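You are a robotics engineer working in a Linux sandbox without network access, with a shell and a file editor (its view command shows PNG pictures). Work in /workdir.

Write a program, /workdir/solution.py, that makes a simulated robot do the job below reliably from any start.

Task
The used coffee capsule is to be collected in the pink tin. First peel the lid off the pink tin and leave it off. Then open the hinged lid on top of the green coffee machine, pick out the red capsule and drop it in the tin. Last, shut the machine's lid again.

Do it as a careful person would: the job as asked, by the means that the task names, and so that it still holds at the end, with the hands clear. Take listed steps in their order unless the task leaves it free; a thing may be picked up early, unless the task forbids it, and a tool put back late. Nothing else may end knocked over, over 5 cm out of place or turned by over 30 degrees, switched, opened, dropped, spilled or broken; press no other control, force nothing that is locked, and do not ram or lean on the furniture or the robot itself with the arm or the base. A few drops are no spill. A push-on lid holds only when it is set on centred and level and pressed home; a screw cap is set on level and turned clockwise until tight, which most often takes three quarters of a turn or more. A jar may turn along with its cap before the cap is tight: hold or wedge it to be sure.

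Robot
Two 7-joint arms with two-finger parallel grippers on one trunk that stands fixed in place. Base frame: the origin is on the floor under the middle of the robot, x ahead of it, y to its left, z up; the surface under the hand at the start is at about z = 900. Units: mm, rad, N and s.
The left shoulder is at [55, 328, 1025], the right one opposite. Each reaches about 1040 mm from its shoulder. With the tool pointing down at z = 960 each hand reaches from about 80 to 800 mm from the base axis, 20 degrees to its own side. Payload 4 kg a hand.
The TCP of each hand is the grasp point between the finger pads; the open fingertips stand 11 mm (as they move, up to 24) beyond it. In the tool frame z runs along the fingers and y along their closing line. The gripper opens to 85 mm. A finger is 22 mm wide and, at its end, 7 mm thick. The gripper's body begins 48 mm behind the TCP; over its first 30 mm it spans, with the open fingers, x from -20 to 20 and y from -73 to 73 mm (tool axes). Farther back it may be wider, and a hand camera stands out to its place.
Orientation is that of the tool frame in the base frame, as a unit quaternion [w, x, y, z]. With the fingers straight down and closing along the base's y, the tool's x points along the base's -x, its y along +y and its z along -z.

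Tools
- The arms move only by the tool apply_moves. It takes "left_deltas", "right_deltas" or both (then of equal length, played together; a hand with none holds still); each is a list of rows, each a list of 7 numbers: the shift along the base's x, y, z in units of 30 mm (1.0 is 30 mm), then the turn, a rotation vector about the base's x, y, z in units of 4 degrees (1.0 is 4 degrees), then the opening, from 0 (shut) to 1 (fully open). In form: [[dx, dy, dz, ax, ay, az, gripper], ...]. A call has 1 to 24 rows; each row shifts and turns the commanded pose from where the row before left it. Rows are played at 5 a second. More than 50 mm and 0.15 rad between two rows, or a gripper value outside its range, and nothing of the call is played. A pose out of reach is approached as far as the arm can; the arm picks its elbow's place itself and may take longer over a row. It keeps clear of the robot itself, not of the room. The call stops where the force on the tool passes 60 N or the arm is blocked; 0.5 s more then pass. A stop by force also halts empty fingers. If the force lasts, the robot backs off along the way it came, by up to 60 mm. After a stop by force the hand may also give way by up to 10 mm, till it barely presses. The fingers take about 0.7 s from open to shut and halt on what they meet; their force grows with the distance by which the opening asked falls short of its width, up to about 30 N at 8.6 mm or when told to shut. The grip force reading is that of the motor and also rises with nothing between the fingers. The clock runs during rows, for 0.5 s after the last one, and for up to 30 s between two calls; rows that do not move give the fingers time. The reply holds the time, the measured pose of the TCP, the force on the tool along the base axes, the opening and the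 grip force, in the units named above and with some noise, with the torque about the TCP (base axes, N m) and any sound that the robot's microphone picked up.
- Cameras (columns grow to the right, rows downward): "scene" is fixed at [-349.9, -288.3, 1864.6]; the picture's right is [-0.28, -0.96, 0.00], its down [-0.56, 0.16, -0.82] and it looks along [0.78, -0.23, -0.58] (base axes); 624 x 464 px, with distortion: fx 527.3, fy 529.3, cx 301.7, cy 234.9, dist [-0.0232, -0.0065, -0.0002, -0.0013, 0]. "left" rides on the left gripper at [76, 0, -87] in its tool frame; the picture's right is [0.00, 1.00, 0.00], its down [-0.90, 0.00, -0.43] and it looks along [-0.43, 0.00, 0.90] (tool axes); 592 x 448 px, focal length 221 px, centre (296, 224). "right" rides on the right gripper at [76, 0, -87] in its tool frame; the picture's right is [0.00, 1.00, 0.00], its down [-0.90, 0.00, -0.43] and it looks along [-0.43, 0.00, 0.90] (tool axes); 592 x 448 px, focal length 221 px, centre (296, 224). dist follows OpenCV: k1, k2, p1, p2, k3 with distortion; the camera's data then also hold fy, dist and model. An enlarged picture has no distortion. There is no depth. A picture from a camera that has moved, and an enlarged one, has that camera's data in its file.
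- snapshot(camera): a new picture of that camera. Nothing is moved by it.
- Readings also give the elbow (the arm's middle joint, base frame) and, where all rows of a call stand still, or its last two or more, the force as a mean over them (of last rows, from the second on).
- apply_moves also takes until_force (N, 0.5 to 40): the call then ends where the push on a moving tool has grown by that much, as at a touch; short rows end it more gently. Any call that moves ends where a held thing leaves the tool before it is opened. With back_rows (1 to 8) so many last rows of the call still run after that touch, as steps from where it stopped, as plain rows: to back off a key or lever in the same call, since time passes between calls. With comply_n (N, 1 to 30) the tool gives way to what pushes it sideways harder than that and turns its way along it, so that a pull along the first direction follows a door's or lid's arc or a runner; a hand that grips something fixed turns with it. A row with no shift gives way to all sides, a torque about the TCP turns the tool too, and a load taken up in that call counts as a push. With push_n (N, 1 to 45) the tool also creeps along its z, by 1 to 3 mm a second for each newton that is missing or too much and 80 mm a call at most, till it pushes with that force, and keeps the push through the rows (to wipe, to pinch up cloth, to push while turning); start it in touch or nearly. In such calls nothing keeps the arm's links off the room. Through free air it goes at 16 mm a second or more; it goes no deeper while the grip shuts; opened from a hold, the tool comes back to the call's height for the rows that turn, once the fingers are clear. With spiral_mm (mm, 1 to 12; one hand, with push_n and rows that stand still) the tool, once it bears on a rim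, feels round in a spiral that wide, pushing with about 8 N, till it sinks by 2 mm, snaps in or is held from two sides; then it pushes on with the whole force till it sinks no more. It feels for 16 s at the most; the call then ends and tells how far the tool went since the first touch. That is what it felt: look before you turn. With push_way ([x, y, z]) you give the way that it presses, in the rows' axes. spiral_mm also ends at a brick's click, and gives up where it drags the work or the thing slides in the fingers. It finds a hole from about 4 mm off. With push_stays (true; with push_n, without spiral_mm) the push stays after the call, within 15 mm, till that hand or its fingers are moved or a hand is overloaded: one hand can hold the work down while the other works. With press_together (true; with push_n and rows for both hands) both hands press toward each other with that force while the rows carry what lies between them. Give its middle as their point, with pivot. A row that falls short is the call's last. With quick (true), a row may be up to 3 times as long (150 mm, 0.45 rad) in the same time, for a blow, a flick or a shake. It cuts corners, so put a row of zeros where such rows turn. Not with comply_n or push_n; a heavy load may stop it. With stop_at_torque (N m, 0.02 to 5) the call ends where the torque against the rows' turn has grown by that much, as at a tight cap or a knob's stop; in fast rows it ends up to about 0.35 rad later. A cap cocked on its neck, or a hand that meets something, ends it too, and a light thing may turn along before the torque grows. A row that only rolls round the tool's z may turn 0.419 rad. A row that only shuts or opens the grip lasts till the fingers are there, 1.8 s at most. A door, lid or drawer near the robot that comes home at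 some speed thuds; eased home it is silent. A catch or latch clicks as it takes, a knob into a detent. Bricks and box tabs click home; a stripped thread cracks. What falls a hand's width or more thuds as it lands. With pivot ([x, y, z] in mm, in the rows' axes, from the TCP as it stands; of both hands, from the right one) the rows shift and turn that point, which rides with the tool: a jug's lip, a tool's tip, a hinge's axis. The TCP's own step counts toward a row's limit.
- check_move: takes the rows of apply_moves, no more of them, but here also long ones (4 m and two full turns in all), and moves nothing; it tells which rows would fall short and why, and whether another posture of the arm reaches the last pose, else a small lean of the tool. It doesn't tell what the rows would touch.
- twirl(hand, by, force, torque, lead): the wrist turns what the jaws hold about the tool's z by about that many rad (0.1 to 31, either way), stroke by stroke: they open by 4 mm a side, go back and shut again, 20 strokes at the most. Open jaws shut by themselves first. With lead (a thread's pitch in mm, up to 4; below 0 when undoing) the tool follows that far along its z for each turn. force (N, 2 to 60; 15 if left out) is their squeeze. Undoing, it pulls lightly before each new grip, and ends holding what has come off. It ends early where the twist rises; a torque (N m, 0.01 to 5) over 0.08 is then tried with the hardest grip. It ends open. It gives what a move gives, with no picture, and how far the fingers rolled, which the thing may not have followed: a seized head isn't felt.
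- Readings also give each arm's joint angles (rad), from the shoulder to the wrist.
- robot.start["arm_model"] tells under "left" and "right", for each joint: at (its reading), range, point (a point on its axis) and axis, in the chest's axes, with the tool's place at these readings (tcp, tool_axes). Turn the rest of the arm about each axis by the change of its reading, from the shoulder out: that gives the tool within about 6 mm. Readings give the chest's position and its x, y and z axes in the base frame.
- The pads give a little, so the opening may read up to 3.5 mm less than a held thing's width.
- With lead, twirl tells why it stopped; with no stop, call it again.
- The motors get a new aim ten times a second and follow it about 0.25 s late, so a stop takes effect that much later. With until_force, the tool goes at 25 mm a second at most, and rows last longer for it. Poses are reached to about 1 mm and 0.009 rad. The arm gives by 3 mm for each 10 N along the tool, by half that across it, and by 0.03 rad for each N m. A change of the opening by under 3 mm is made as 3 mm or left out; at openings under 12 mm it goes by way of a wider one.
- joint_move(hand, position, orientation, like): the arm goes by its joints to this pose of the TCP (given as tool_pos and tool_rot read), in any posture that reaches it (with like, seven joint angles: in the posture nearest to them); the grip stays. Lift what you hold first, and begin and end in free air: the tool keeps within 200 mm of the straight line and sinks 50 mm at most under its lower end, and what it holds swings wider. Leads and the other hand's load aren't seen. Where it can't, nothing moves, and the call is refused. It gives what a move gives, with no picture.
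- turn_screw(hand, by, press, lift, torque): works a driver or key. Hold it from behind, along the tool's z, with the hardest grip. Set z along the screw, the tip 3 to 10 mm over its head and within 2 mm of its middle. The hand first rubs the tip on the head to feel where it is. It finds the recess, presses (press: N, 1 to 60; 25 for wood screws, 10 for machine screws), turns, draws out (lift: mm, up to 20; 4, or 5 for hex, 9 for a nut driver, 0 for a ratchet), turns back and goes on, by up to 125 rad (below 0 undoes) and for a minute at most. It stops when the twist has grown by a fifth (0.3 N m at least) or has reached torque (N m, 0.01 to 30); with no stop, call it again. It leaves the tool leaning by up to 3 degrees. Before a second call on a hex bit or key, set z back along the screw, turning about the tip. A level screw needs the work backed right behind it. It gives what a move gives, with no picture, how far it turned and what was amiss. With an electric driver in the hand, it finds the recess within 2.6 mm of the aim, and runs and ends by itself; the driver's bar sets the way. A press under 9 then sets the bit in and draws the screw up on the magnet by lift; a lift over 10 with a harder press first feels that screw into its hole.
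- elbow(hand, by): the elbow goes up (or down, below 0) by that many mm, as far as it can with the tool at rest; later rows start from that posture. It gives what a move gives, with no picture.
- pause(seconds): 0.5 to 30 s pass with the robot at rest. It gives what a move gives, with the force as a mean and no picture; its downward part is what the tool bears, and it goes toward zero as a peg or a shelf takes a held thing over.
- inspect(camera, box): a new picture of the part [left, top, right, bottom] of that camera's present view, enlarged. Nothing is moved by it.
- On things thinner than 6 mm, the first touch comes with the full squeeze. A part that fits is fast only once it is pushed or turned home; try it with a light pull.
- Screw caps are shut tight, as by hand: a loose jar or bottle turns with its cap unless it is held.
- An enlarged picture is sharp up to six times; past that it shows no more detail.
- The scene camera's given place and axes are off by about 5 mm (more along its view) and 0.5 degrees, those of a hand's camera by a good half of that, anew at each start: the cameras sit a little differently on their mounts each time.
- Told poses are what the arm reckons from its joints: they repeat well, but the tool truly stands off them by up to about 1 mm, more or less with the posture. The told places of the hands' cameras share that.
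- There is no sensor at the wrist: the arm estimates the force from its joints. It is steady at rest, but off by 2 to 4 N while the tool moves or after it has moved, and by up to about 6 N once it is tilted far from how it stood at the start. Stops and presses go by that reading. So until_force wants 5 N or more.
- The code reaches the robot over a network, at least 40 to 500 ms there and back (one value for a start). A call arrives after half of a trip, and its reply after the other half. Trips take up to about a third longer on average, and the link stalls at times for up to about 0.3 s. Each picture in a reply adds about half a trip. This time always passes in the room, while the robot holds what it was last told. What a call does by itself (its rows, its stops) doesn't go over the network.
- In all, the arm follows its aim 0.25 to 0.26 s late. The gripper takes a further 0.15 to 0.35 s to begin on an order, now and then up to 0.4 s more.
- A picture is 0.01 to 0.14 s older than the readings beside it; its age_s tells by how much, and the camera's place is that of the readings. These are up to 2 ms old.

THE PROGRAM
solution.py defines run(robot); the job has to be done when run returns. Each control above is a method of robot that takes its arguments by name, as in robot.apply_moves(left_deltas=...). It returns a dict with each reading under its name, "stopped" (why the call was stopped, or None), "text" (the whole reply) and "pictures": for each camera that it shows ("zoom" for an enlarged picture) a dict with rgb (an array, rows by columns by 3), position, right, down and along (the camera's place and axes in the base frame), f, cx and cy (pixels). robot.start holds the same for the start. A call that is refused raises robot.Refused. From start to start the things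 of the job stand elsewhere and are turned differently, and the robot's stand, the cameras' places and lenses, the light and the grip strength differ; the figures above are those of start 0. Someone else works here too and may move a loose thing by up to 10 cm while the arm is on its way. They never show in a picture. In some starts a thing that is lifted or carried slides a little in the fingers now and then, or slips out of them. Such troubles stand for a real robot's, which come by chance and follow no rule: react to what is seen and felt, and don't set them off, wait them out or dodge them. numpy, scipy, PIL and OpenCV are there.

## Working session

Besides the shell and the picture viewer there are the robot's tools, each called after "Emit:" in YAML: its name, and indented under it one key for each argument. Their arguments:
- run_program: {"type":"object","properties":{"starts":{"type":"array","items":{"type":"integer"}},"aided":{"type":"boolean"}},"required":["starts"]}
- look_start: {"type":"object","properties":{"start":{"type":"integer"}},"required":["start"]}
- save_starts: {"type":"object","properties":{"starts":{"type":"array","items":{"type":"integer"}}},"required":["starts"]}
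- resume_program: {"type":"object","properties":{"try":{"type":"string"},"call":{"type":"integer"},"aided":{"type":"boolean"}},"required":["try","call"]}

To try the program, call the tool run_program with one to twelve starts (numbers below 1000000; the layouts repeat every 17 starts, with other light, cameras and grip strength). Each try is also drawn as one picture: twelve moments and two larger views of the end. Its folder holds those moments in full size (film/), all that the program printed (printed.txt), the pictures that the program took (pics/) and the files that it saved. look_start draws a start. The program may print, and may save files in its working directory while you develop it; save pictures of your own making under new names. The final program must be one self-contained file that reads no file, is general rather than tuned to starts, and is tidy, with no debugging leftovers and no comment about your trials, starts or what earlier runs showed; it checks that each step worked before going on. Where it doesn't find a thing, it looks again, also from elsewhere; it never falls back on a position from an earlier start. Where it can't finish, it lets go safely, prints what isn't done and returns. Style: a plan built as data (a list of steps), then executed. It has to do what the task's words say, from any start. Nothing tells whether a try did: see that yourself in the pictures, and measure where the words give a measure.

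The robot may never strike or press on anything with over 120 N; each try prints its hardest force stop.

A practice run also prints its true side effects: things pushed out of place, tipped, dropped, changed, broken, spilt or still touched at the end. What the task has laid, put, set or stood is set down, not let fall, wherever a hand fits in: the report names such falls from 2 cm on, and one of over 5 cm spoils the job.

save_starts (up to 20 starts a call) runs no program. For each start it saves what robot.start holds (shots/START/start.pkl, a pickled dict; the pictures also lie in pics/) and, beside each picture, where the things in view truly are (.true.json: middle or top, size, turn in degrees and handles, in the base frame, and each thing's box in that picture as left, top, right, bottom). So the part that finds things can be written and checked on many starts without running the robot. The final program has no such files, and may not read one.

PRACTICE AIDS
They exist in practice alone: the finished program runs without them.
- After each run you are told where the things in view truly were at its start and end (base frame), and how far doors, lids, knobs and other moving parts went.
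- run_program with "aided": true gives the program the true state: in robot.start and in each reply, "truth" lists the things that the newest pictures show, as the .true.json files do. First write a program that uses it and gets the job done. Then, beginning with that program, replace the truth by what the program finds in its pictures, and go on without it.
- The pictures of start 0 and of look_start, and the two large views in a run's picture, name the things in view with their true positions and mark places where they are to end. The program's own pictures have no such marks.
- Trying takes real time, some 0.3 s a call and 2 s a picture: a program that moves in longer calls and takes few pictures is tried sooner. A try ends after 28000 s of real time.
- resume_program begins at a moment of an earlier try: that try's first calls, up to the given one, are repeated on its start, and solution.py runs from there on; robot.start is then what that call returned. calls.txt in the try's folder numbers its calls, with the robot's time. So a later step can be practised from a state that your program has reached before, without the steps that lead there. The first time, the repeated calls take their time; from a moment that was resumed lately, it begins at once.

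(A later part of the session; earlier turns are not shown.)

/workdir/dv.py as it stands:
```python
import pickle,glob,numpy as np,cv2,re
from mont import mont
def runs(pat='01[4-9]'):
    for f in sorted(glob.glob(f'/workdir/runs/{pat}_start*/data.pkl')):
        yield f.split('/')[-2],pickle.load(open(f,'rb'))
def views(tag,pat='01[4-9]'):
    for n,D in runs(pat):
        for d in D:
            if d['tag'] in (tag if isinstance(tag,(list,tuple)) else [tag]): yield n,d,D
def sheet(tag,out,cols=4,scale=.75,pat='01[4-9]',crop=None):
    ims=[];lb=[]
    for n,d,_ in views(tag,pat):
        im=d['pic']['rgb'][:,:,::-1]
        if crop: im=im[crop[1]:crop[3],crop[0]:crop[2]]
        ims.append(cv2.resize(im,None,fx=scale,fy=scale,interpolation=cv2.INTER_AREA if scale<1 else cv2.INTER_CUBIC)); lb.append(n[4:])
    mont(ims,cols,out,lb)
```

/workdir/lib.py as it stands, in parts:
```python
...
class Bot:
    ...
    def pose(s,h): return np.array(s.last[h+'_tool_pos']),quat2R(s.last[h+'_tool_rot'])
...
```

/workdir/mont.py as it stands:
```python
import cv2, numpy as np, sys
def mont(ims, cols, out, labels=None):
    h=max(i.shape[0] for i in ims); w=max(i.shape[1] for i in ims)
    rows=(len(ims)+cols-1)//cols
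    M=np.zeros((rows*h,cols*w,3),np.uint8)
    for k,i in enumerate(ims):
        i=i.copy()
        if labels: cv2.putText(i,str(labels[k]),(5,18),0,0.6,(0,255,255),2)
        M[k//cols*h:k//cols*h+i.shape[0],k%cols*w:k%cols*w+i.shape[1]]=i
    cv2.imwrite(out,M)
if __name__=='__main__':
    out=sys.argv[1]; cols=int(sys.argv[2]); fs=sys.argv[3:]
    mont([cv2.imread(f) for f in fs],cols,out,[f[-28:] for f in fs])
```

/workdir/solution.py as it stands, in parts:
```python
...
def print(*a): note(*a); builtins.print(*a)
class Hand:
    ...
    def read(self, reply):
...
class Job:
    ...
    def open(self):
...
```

View /workdir/v/a.png

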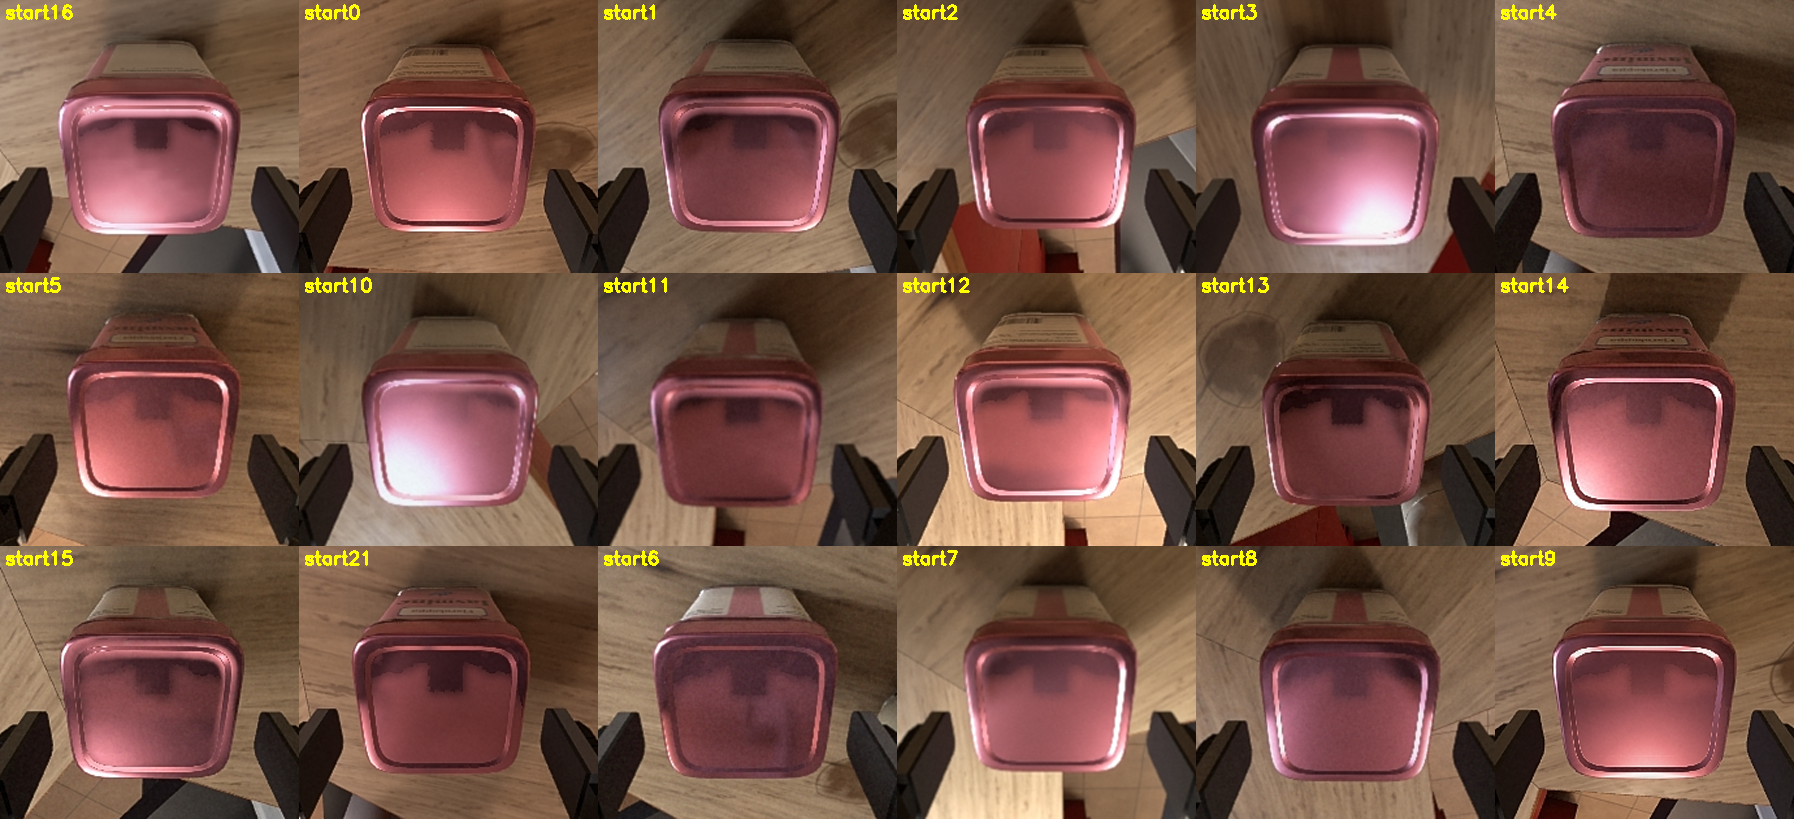

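View /workdir/v/b.png

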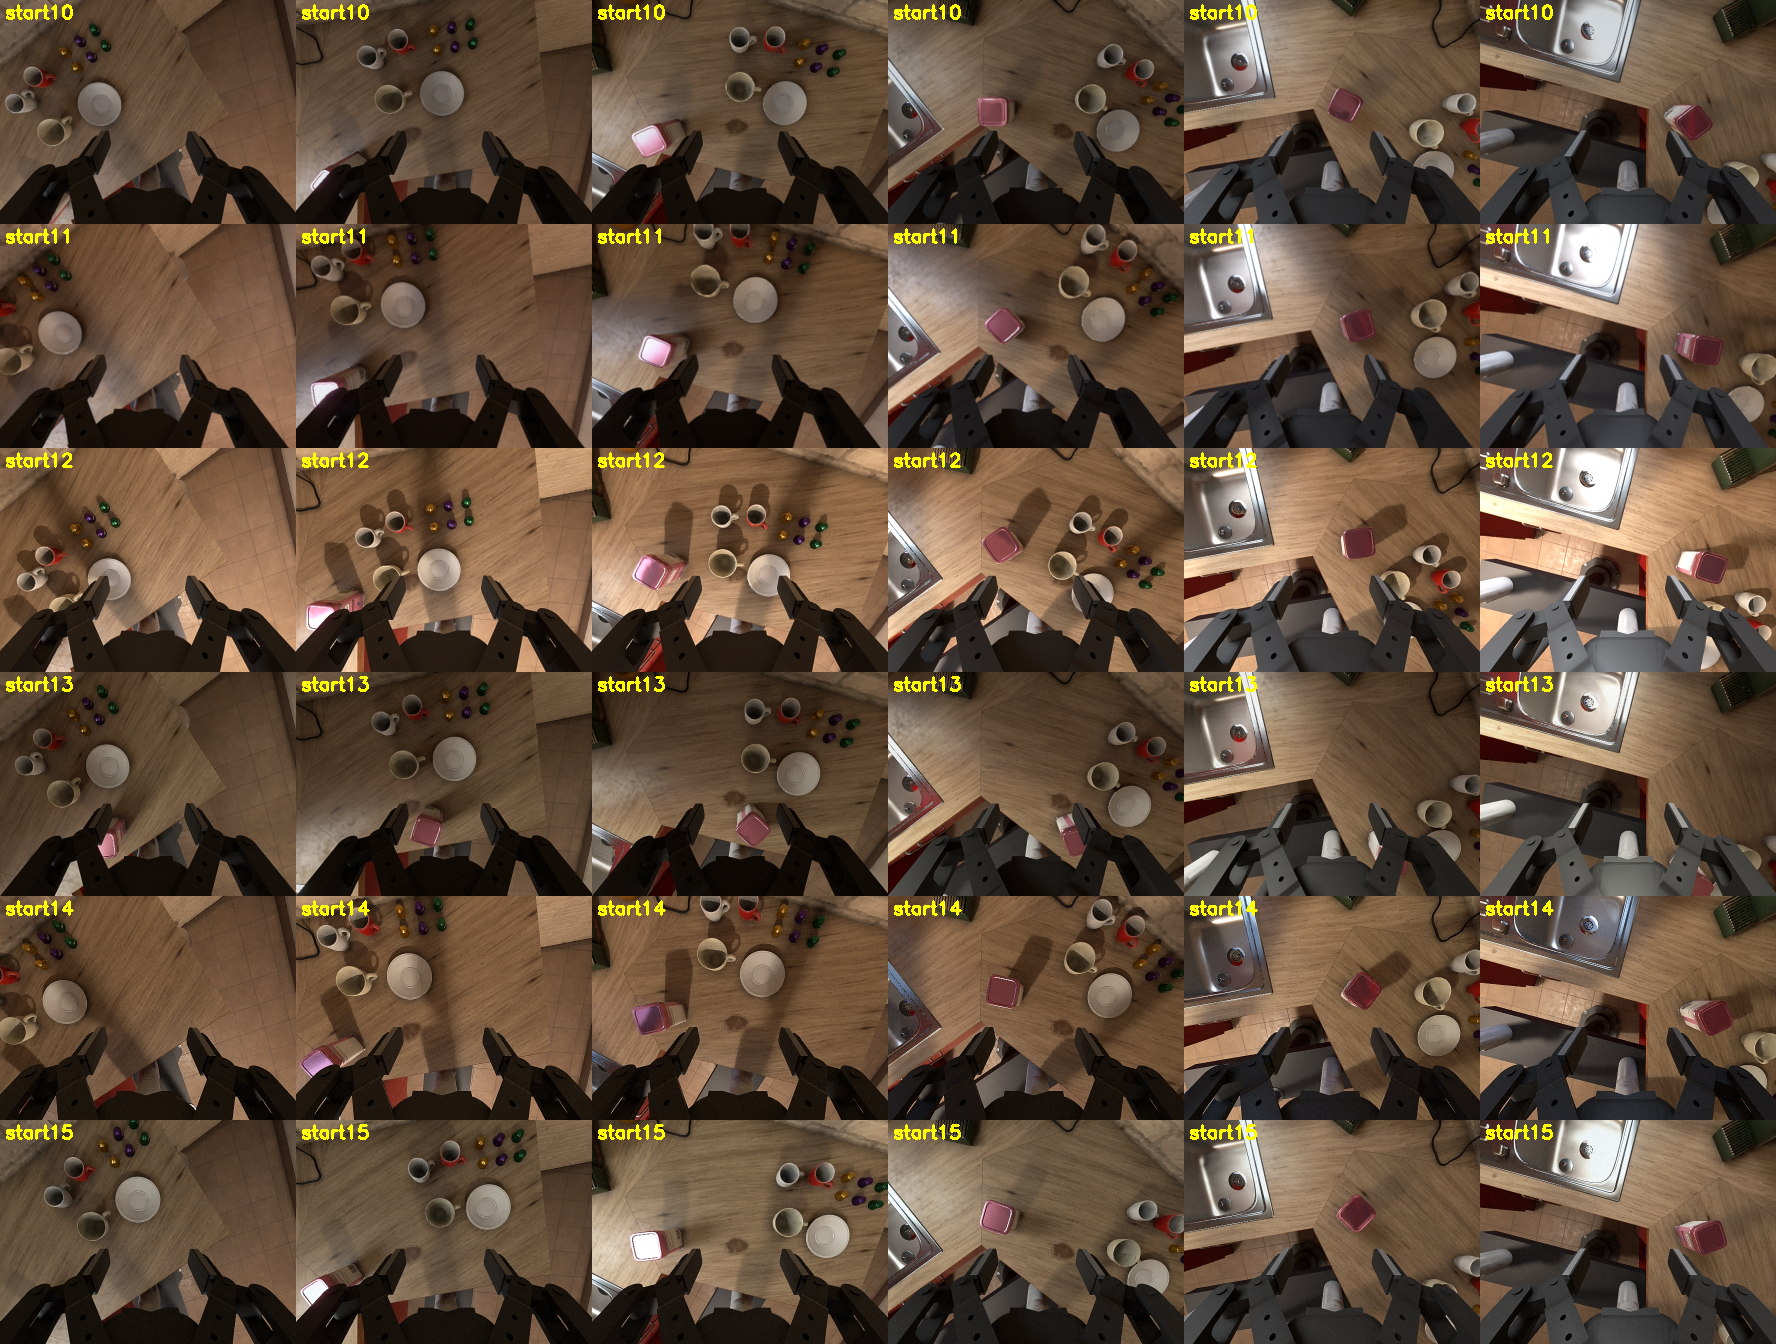

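```bash
cd /workdir; python3 -c "
from dv import *
sheet('open_mid','v/a.png',6,1,crop=(146,80,446,340),pat='016')
sheet('dropped','v/b.png',6,1,crop=(146,80,446,340),pat='01[456]')
sheet('survey','v/c.png',6,.5,pat='01[456]')
a,b,c=[cv2.imread(f'v/{k}.png') for k in 'abc']; cv2.imwrite('v/a.png',np.vstack([a,b]))
sheet('machine_low','v/b.png',9,1,crop=(198,100,395,380),pat='01[456]'); b=cv2.imread('v/b.png')
cv2.imwrite('v/b.png',np.vstack([c[:,:1773],b]))
"
```

```text
(no output)
```

View /workdir/v/a.png

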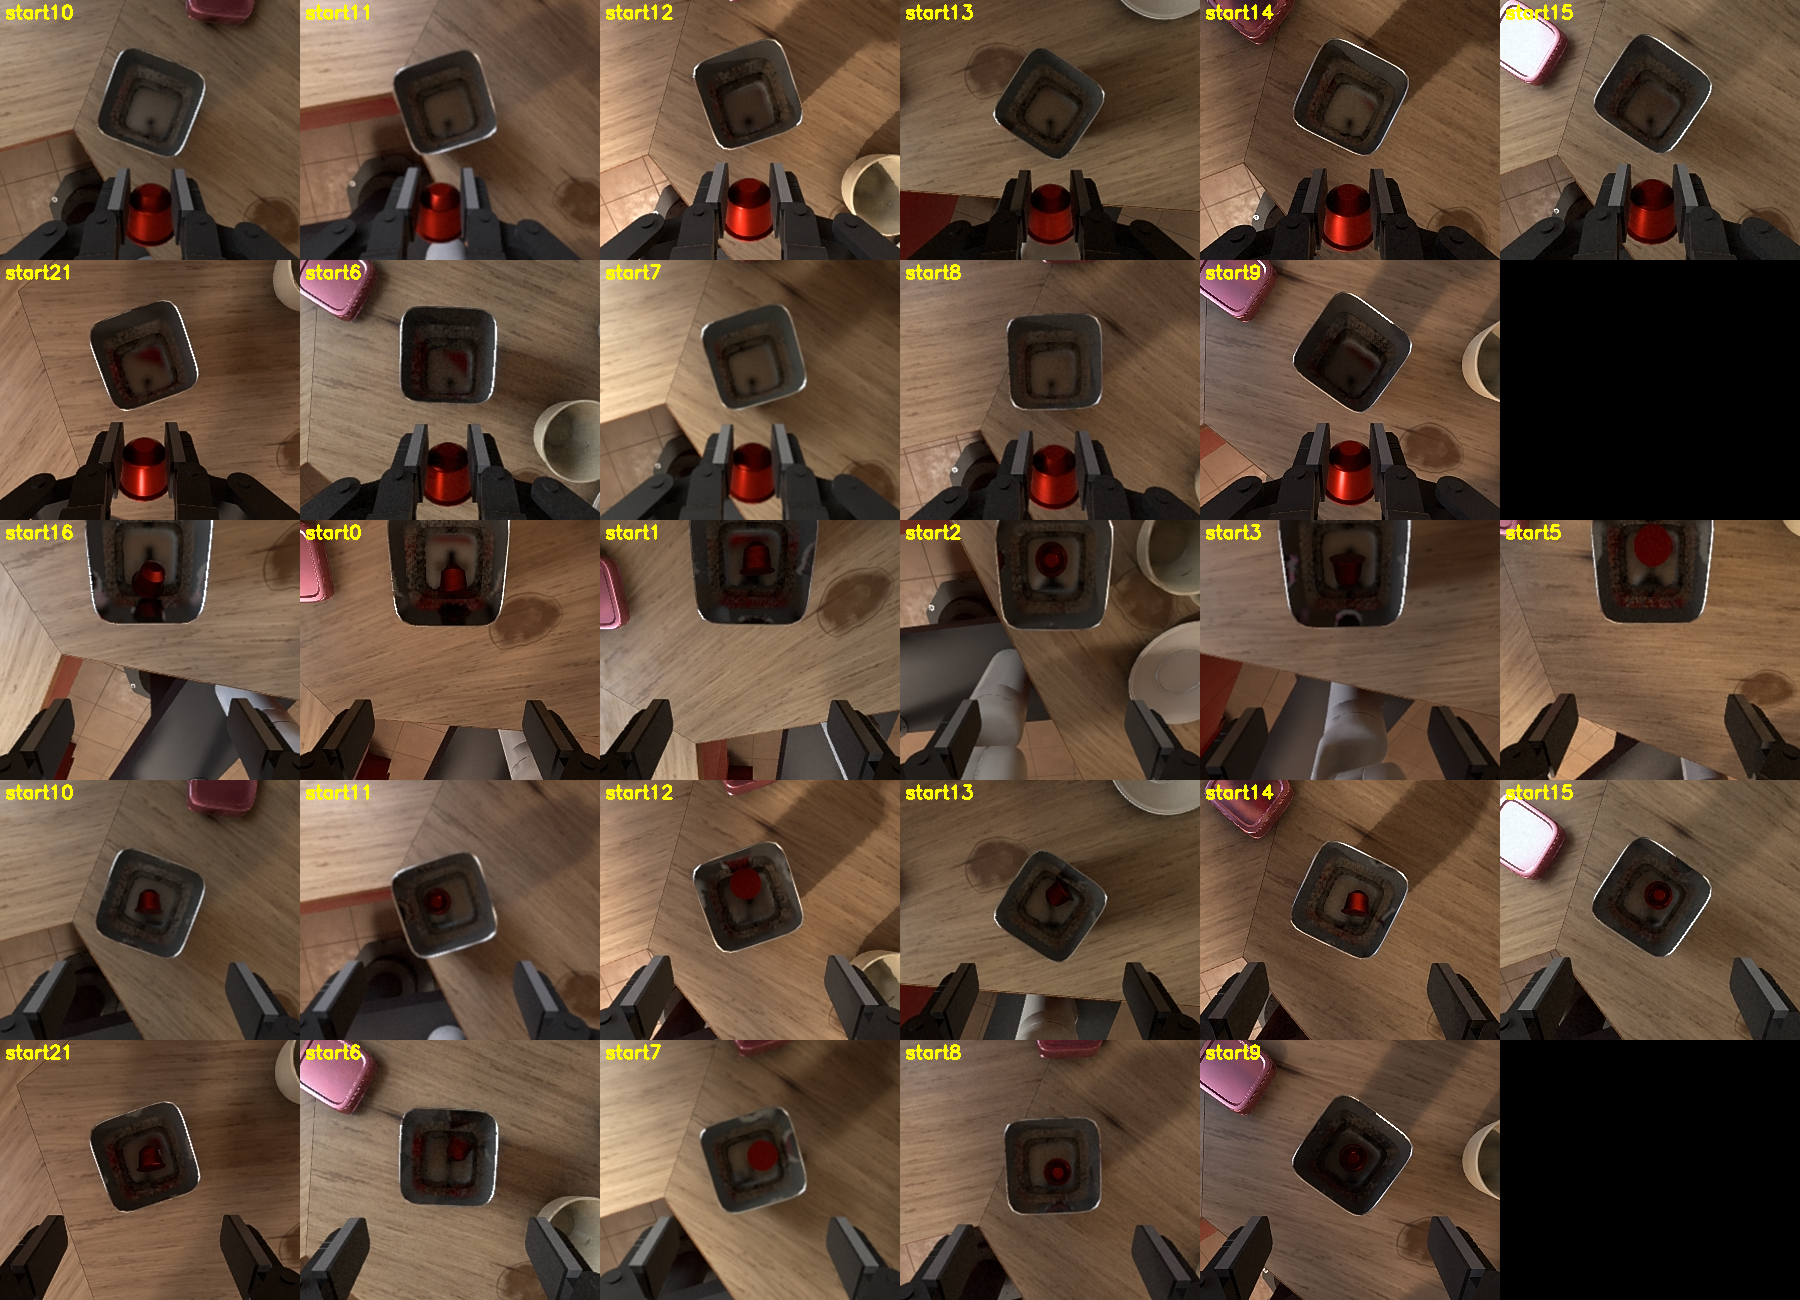

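View /workdir/v/b.png

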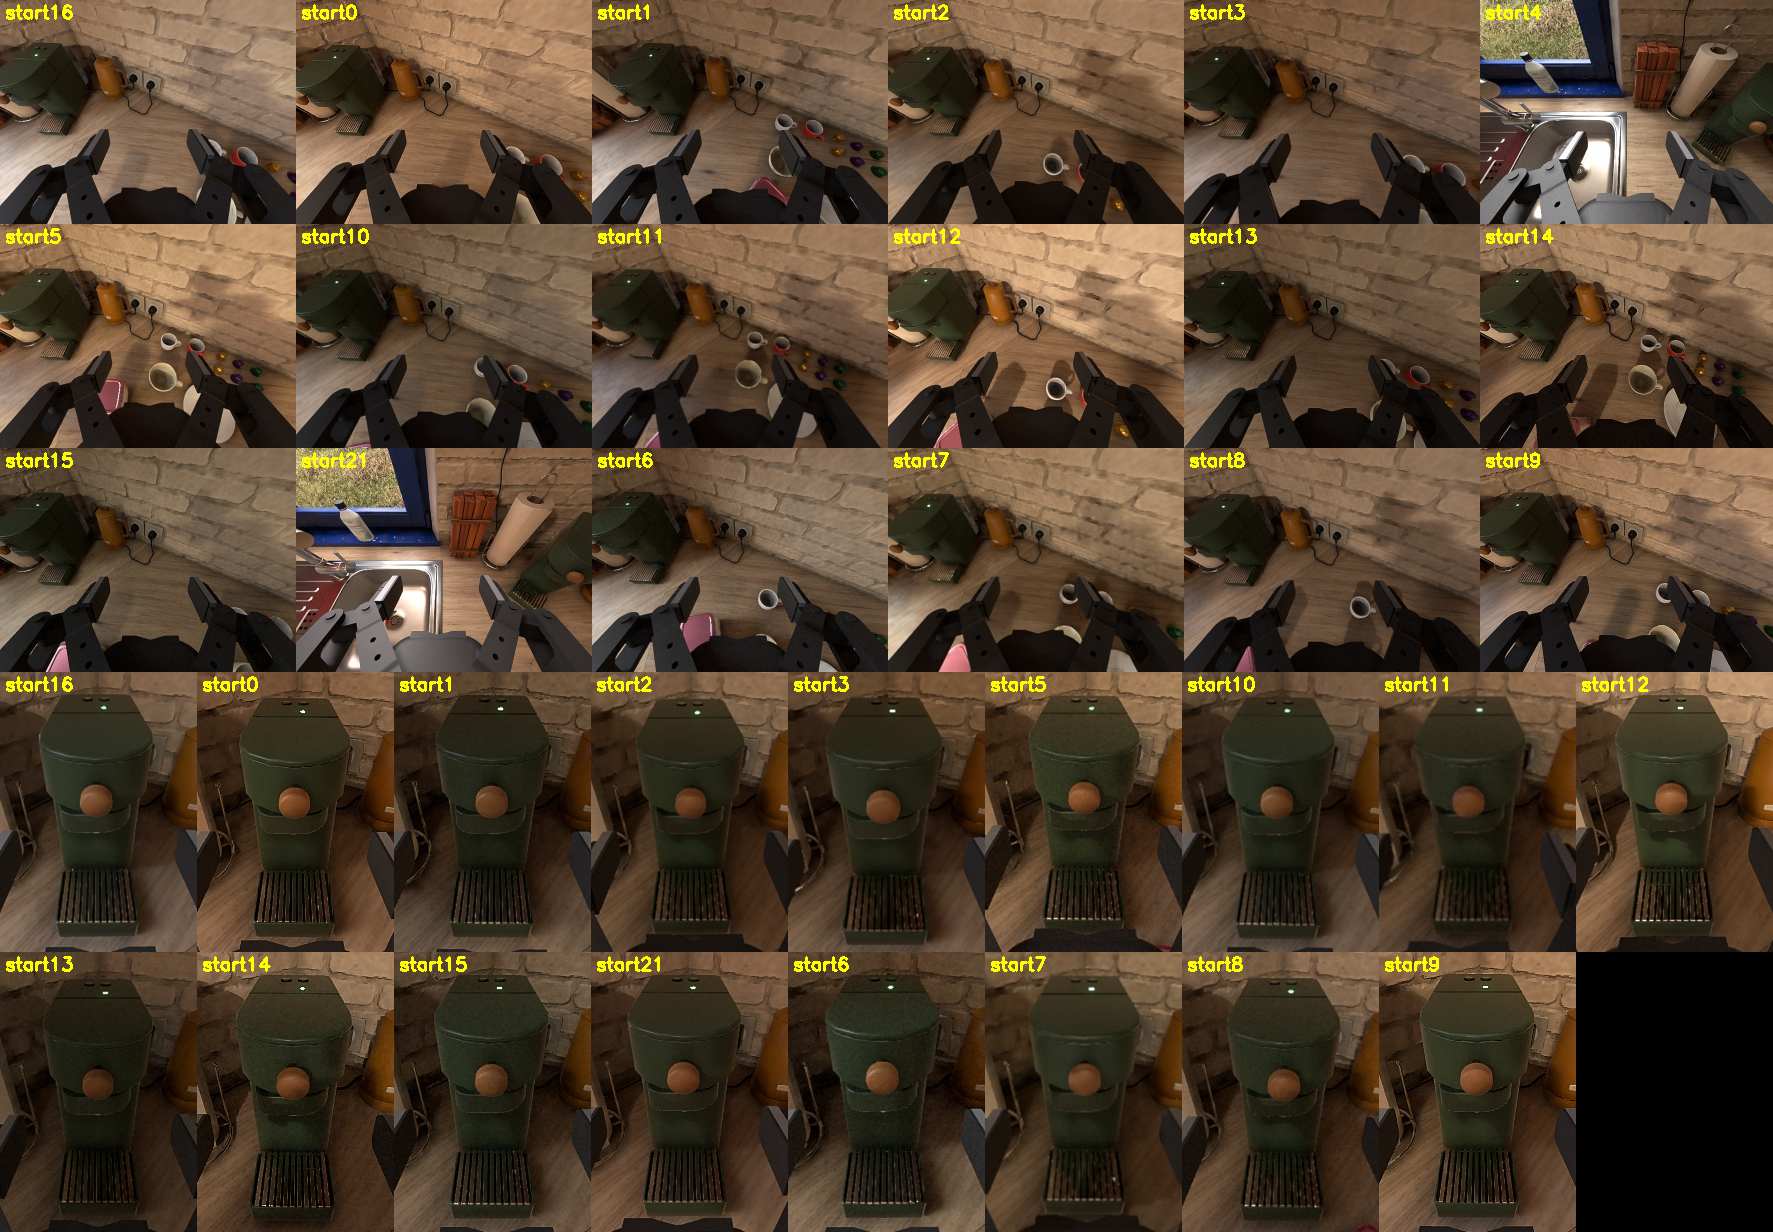

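```bash
cd /workdir; cat > vis.py <<'E'
import itertools
import numpy as np, cv2
from scipy.ndimage import map_coordinates
from scipy.spatial.transform import Rotation
UP = np.array([0., 0., 1.]); rad = np.radians
def unit(v): return np.asarray(v, float) / np.linalg.norm(v)
def heading(a): return np.array([np.cos(a), np.sin(a), 0.])
def bearing(v): return np.arctan2(v[1], v[0])
def turned(v): return Rotation.from_rotvec(v).as_matrix()
def at_height(p, z): return np.array([p[0], p[1], z], float)
def wrap(a, period=2 * np.pi): return (a + period / 2) % period - period / 2
def box(xs, ys, zs): return np.array(list(itertools.product(xs, ys, zs)), float)

class View:
    def __init__(self, picture, pose, width, offset=np.zeros(3)):
        self.pose, self.width = pose, width
        self.eye = picture['position'] + pose[1] @ offset
        self.axes = np.array([picture['right'], picture['down'], picture['along']])
        self.focal, self.centre = picture['f'], np.array([picture['cx'], picture['cy']])
        self.rgb = picture['rgb'].astype(np.float32)
        self.log = np.log(cv2.GaussianBlur(self.rgb, (0, 0), .7) + 8)
        self.seen = 1 - self.silhouette(part @ pose[1].T + pose[0] for part in gripper_parts(width))
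    def project(self, points):
        local = (points - self.eye) @ self.axes.T
        return local[..., :2] / np.maximum(local[..., 2:], 5) * self.focal + self.centre
    def on_level(self, pixel, z):
        ray = np.append((pixel - self.centre) / self.focal, 1) @ self.axes
        return self.eye + ray * (z - self.eye[2]) / ray[2]
    def silhouette(self, solids):
        mask = np.zeros(self.rgb.shape[:2], np.uint8)
        for solid in solids:
            hull = cv2.convexHull(np.int32(np.round(self.project(solid) * 8)))
            cv2.fillConvexPoly(mask, hull, 1, shift=3)
        return mask
    def sample(self, image, points):
        uv = self.project(points).astype(np.float32)
        flat = uv.reshape(-1, uv.shape[-2], 2)
        return cv2.remap(image.astype(np.float32), flat, None, cv2.INTER_LINEAR).reshape(uv.shape[:-1] + image.shape[2:])

def gripper_parts(width):
    y = width / 2; tip = 14 + 11 * np.sqrt(np.clip((85.5 - width) / 45, 0, 1))
    finger = [box((-14, 14), (y - 2, y + 11), (tip, tip - 40)),
              np.vstack([box((-22, 22), (y - 4, y + 26), (tip - 37,)), box((-22, 22), (8, 80), (-78,))])]
    return finger + [part * [1, -1, 1] for part in finger] + [box((-40, 40), (-42, 42), (-62, -80))]

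def camera_offset(views):
    y = views[0].width / 2
    edges = [((11, y + 6.4, 9.5), (11, y + 1, 9.5), 5), ((8.5, y, 11), (-8.5, y, 11), 10),
             ((-11, y, 7.5), (-11, y, -20), 14), ((11, y + 6.9, 0), (11, y + 6.9, 8.5), 4)]
    points, along = [], []
    for a, b, n in edges:
        for side in (1, -1):
            line = np.linspace(a, b, n) * [1, side, 1]
            points += list(line); along += [side * unit(line[-1] - line[0])] * n
    points, along = np.array(points), np.array(along)
    first = views[0]; p, R = first.pose
    pixels = lambda local: first.project(local @ R.T + p)
    tangent = pixels(points + along) - pixels(points)
    outward = tangent[:, ::-1] * [1, -1] / np.linalg.norm(tangent, axis=1)[:, None]
    grey = np.median([np.sqrt(v.rgb.mean(2) + 4) for v in views], 0)
    level = lambda uv: map_coordinates(grey, [uv[..., 1], uv[..., 0]], order=1, mode='nearest')
    offset = np.zeros(3)
    for step, count, blur in ((1, 11, 1.8), (.3, 4, 1), (.1, 4, .8)):
        tries = offset + box(*[np.arange(-count, count + 1) * step] * 3)
        uv = pixels(points - tries[:, None])
        contrast = np.tanh(SIGN*(level(uv + outward * blur) - level(uv - outward * blur)) / 2.5)
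        offset = tries[contrast.mean(1).argmax()]
    return offset, contrast[contrast.mean(1).argmax()], pixels(points - offset), grey
SIGN=1
E
cat > t1.py <<'E'
from dv import *; from vis import *; import vis
np.set_printoptions(precision=2,suppress=True,linewidth=200)
ims=[]
for n,D in runs('016'):
    V=[View(d['pic'],d['pose'],d['width']) for d in D if d['tag'] in('survey','sweep')]
    o,c,uv,g=camera_offset(V); print(n,o,c.mean(),[round(c[a:b].mean(),2) for a,b in((0,10),(10,30),(30,58),(58,66))])
    k=3; im=cv2.resize(np.uint8(np.clip(g*18,0,255))[235:375,170:422],None,fx=k,fy=k,interpolation=cv2.INTER_CUBIC); im=cv2.cvtColor(im,cv2.COLOR_GRAY2BGR)
    for q in (uv-[170,235]+.5)*k-.5: cv2.circle(im,np.int32(q*16),16,(0,255,0),-1,cv2.LINE_AA,4)
    ims.append(im)
mont(ims[:4],2,'v/a.png')
ims=[]
for tag in('sweep','to_shut','capsule','held','shut','open_mid'):
    for n,d,D in list(views(tag,'016'))[1:2]:
        v=View(d['pic'],d['pose'],d['width']); im=np.uint8(np.sqrt(v.rgb/255)*255)[:,:,::-1].copy()
        cv2.drawContours(im,cv2.findContours(1-v.seen,cv2.RETR_LIST,1)[0],-1,(0,255,0),1); ims.append(im[190:])
mont(ims,3,'v/b.png')
a,b=cv2.imread('v/a.png'),cv2.imread('v/b.png'); a=np.pad(a,((0,0),(0,b.shape[1]-a.shape[1]),(0,0))); cv2.imwrite('v/a.png',np.vstack([a,b]))
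E
python3 t1.py
```

```text
016_start10 [-7.1 11.2 -8. ] 0.17715353 [np.float32(0.01), np.float32(-0.0), np.float32(0.4), np.float32(0.04)]
016_start11 [-12.3  -8.1  -1.2] 0.18968181 [np.float32(0.06), np.float32(-0.0), np.float32(0.43), np.float32(0.01)]
016_start12 [-9.8 12.1 -8.2] 0.1859348 [np.float32(0.12), np.float32(0.01), np.float32(0.39), np.float32(-0.01)]
016_start13 [-2.6 -9.7 -9.5] 0.17546697 [np.float32(0.05), np.float32(0.04), np.float32(0.36), np.float32(0.02)]
016_start14 [-11.   -9.9   1.2] 0.20872848 [np.float32(0.05), np.float32(0.02), np.float32(0.45), np.float32(0.03)]
016_start15 [-10.2  11.9  -2.1] 0.19400534 [np.float32(0.12), np.float32(0.04), np.float32(0.37), np.float32(0.04)]
016_start21 [ -3.8 -10.4  -5.9] 0.20456624 [np.float32(-0.05), np.float32(0.0), np.float32(0.51), np.float32(-0.06)]
016_start6 [-10.6  -9.1  -2.4] 0.20459792 [np.float32(0.08), np.float32(0.06), np.float32(0.38), np.float32(0.09)]
016_start7 [-11.9   6.1  -3.2] 0.15505894 [np.float32(0.04), np.float32(0.02), np.float32(0.31), np.float32(0.07)]
016_start8 [-3.1 11.4 -2.6] 0.16121121 [np.float32(0.04), np.float32(0.07), np.float32(0.32), np.float32(-0.01)]
016_start9 [-11.7  10.8 -10.3] 0.20255919 [np.float32(0.05), np.float32(0.04), np.float32(0.42), np.float32(0.02)]
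```

View /workdir/v/a.png

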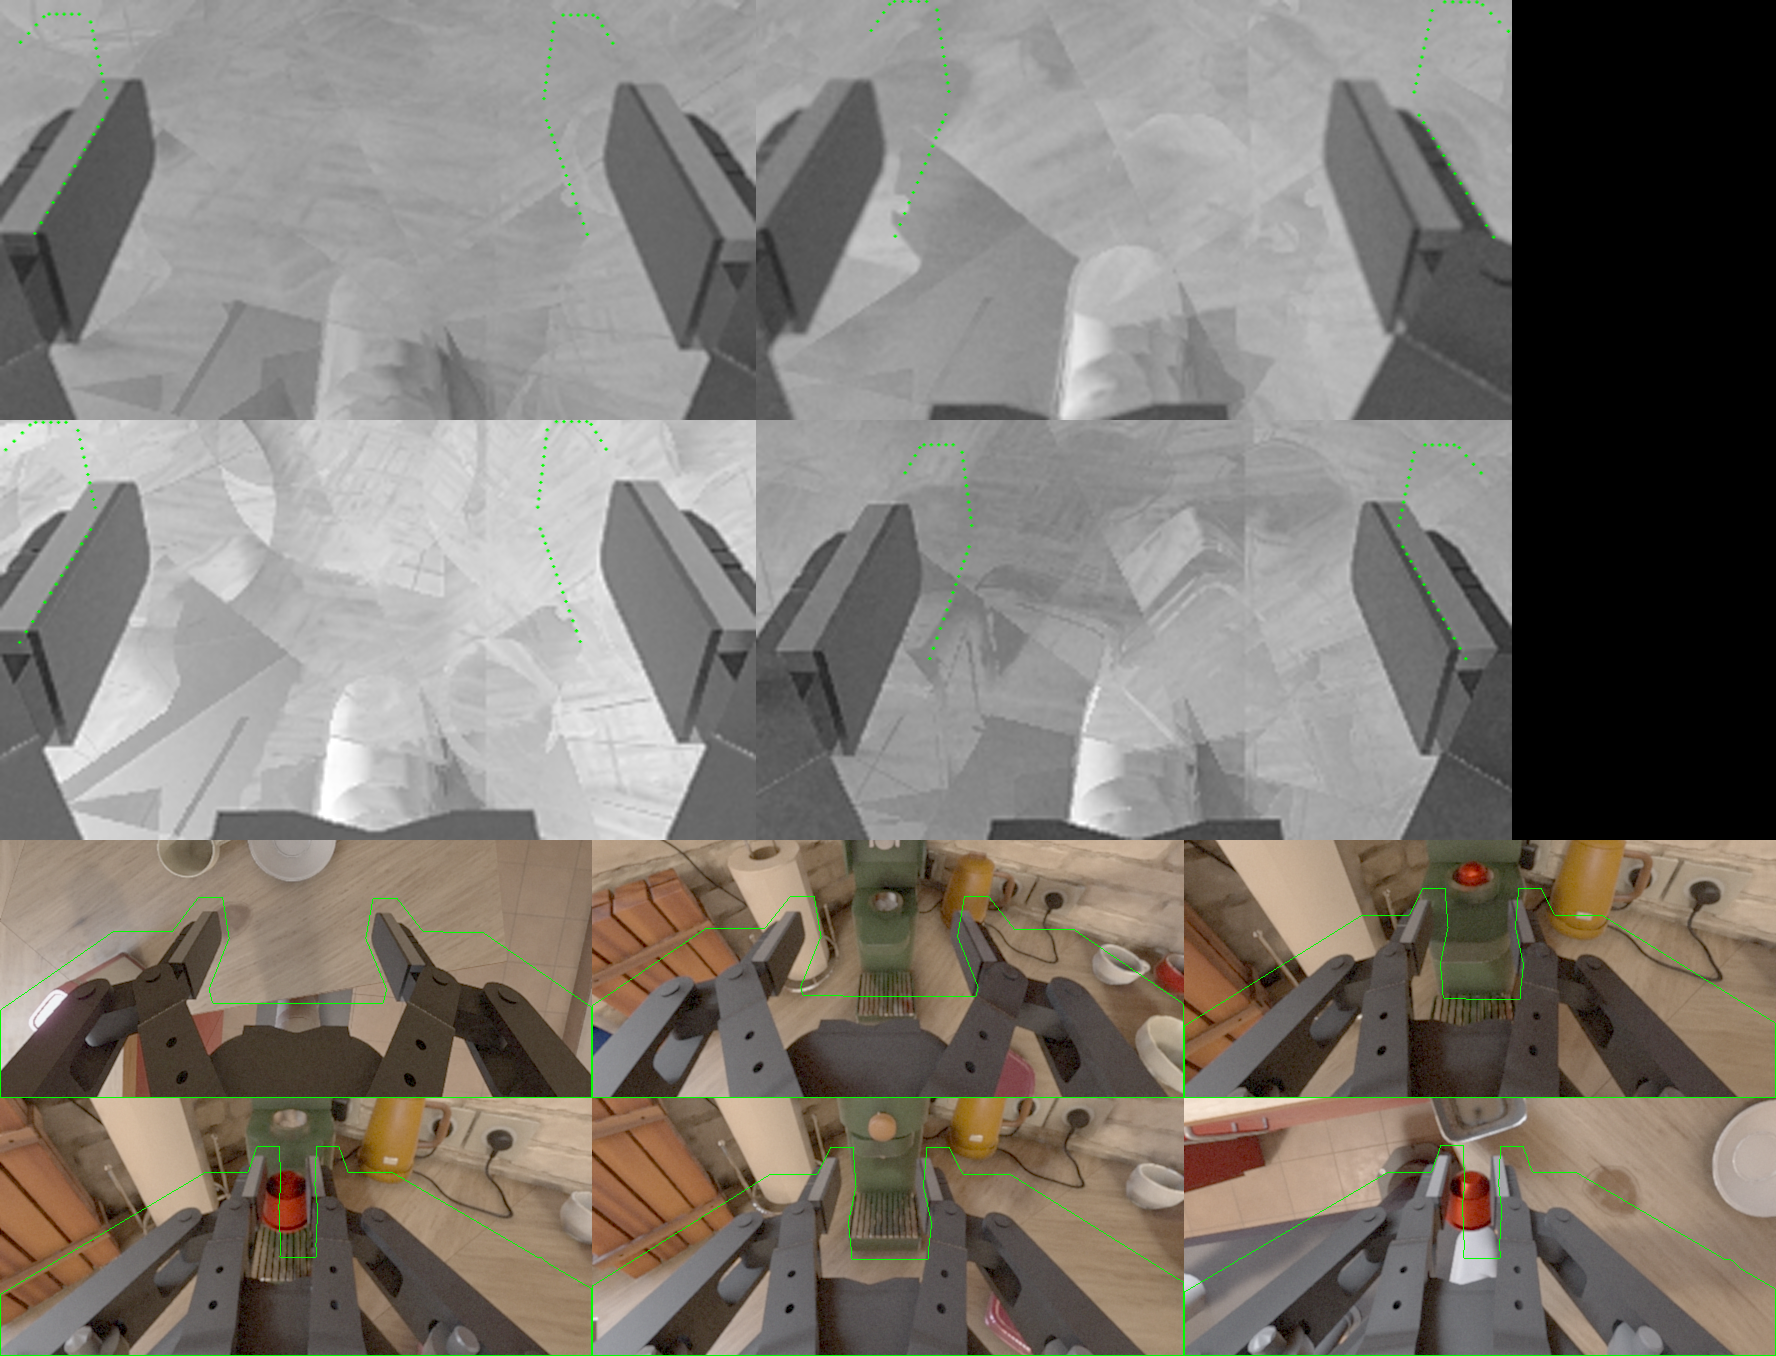

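```bash
cd /workdir; sed -i 's/^SIGN=1/SIGN=-1/' vis.py; python3 - <<'E'
s=open('/workdir/vis.py').read()
a=s.index("def gripper_parts"); b=s.index("def camera_offset")
s=s[:a]+'''def gripper_parts(width):
    y = width / 2
    tip = fingertips(width) + 1
    finger = [box((-12, 12), (y - 1, y + 9), (tip, tip - 40)),
              np.vstack([box((-15, 15), (y - 2, y + 20), (tip - 38,)), box((-20, 20), (6, 50 + y / 2), (-78,))])]
    return finger + [part * [1, -1, 1] for part in finger] + [box((-38, 38), (-40, 40), (-66, -80))]

def fingertips(width): return np.interp(width, (0, 35, 60, 77, 85), (24, 23, 19, 14, 11))

'''+s[b:]
open('/workdir/vis.py','w').write(s)
t=open('/workdir/t1.py').read()
t=t.replace("ims=[]\nfor n,D","ims=[];O={}\nfor n,D").replace("print(n,o,","O[n]=o; print(n,o,").replace("v=View(d['pic'],d['pose'],d['width']);","v=View(d['pic'],d['pose'],d['width'],O[n]);").replace("round(c[a:b].mean(),2)","round(float(c[a:b].mean()),2)")
open('/workdir/t1.py','w').write(t)
E
python3 t1.py
```

```text
016_start10 [ 1.1  0.7 -0.6] 0.62218595 [0.17, 0.74, 0.8, 0.28]
016_start11 [ 3.5  6.3 -2.2] 0.5994546 [0.35, 0.65, 0.74, 0.29]
016_start12 [-1.8  0.7 -2.1] 0.80304694 [0.62, 0.87, 0.85, 0.71]
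016_start13 [ 6.3  0.  -4.9] 0.66938907 [0.17, 0.72, 0.84, 0.56]
016_start14 [-1.7  0.4  4.3] 0.75266373 [0.23, 0.88, 0.9, 0.57]
016_start15 [-3.1  0.   2.2] 0.71249866 [0.28, 0.85, 0.84, 0.44]
016_start21 [-3.   4.6 -0.5] 0.64369863 [-0.04, 0.89, 0.94, -0.16]
016_start6 [-2.   1.8  3.2] 0.64375144 [0.31, 0.77, 0.78, 0.28]
016_start7 [ 1.  -1.4 -2.3] 0.6215088 [0.46, 0.7, 0.68, 0.41]
016_start8 [ 0.8 -1.7  3.4] 0.67936283 [0.22, 0.8, 0.81, 0.48]
016_start9 [-3.  -0.7  2.1] 0.7995686 [0.57, 0.87, 0.9, 0.57]
```

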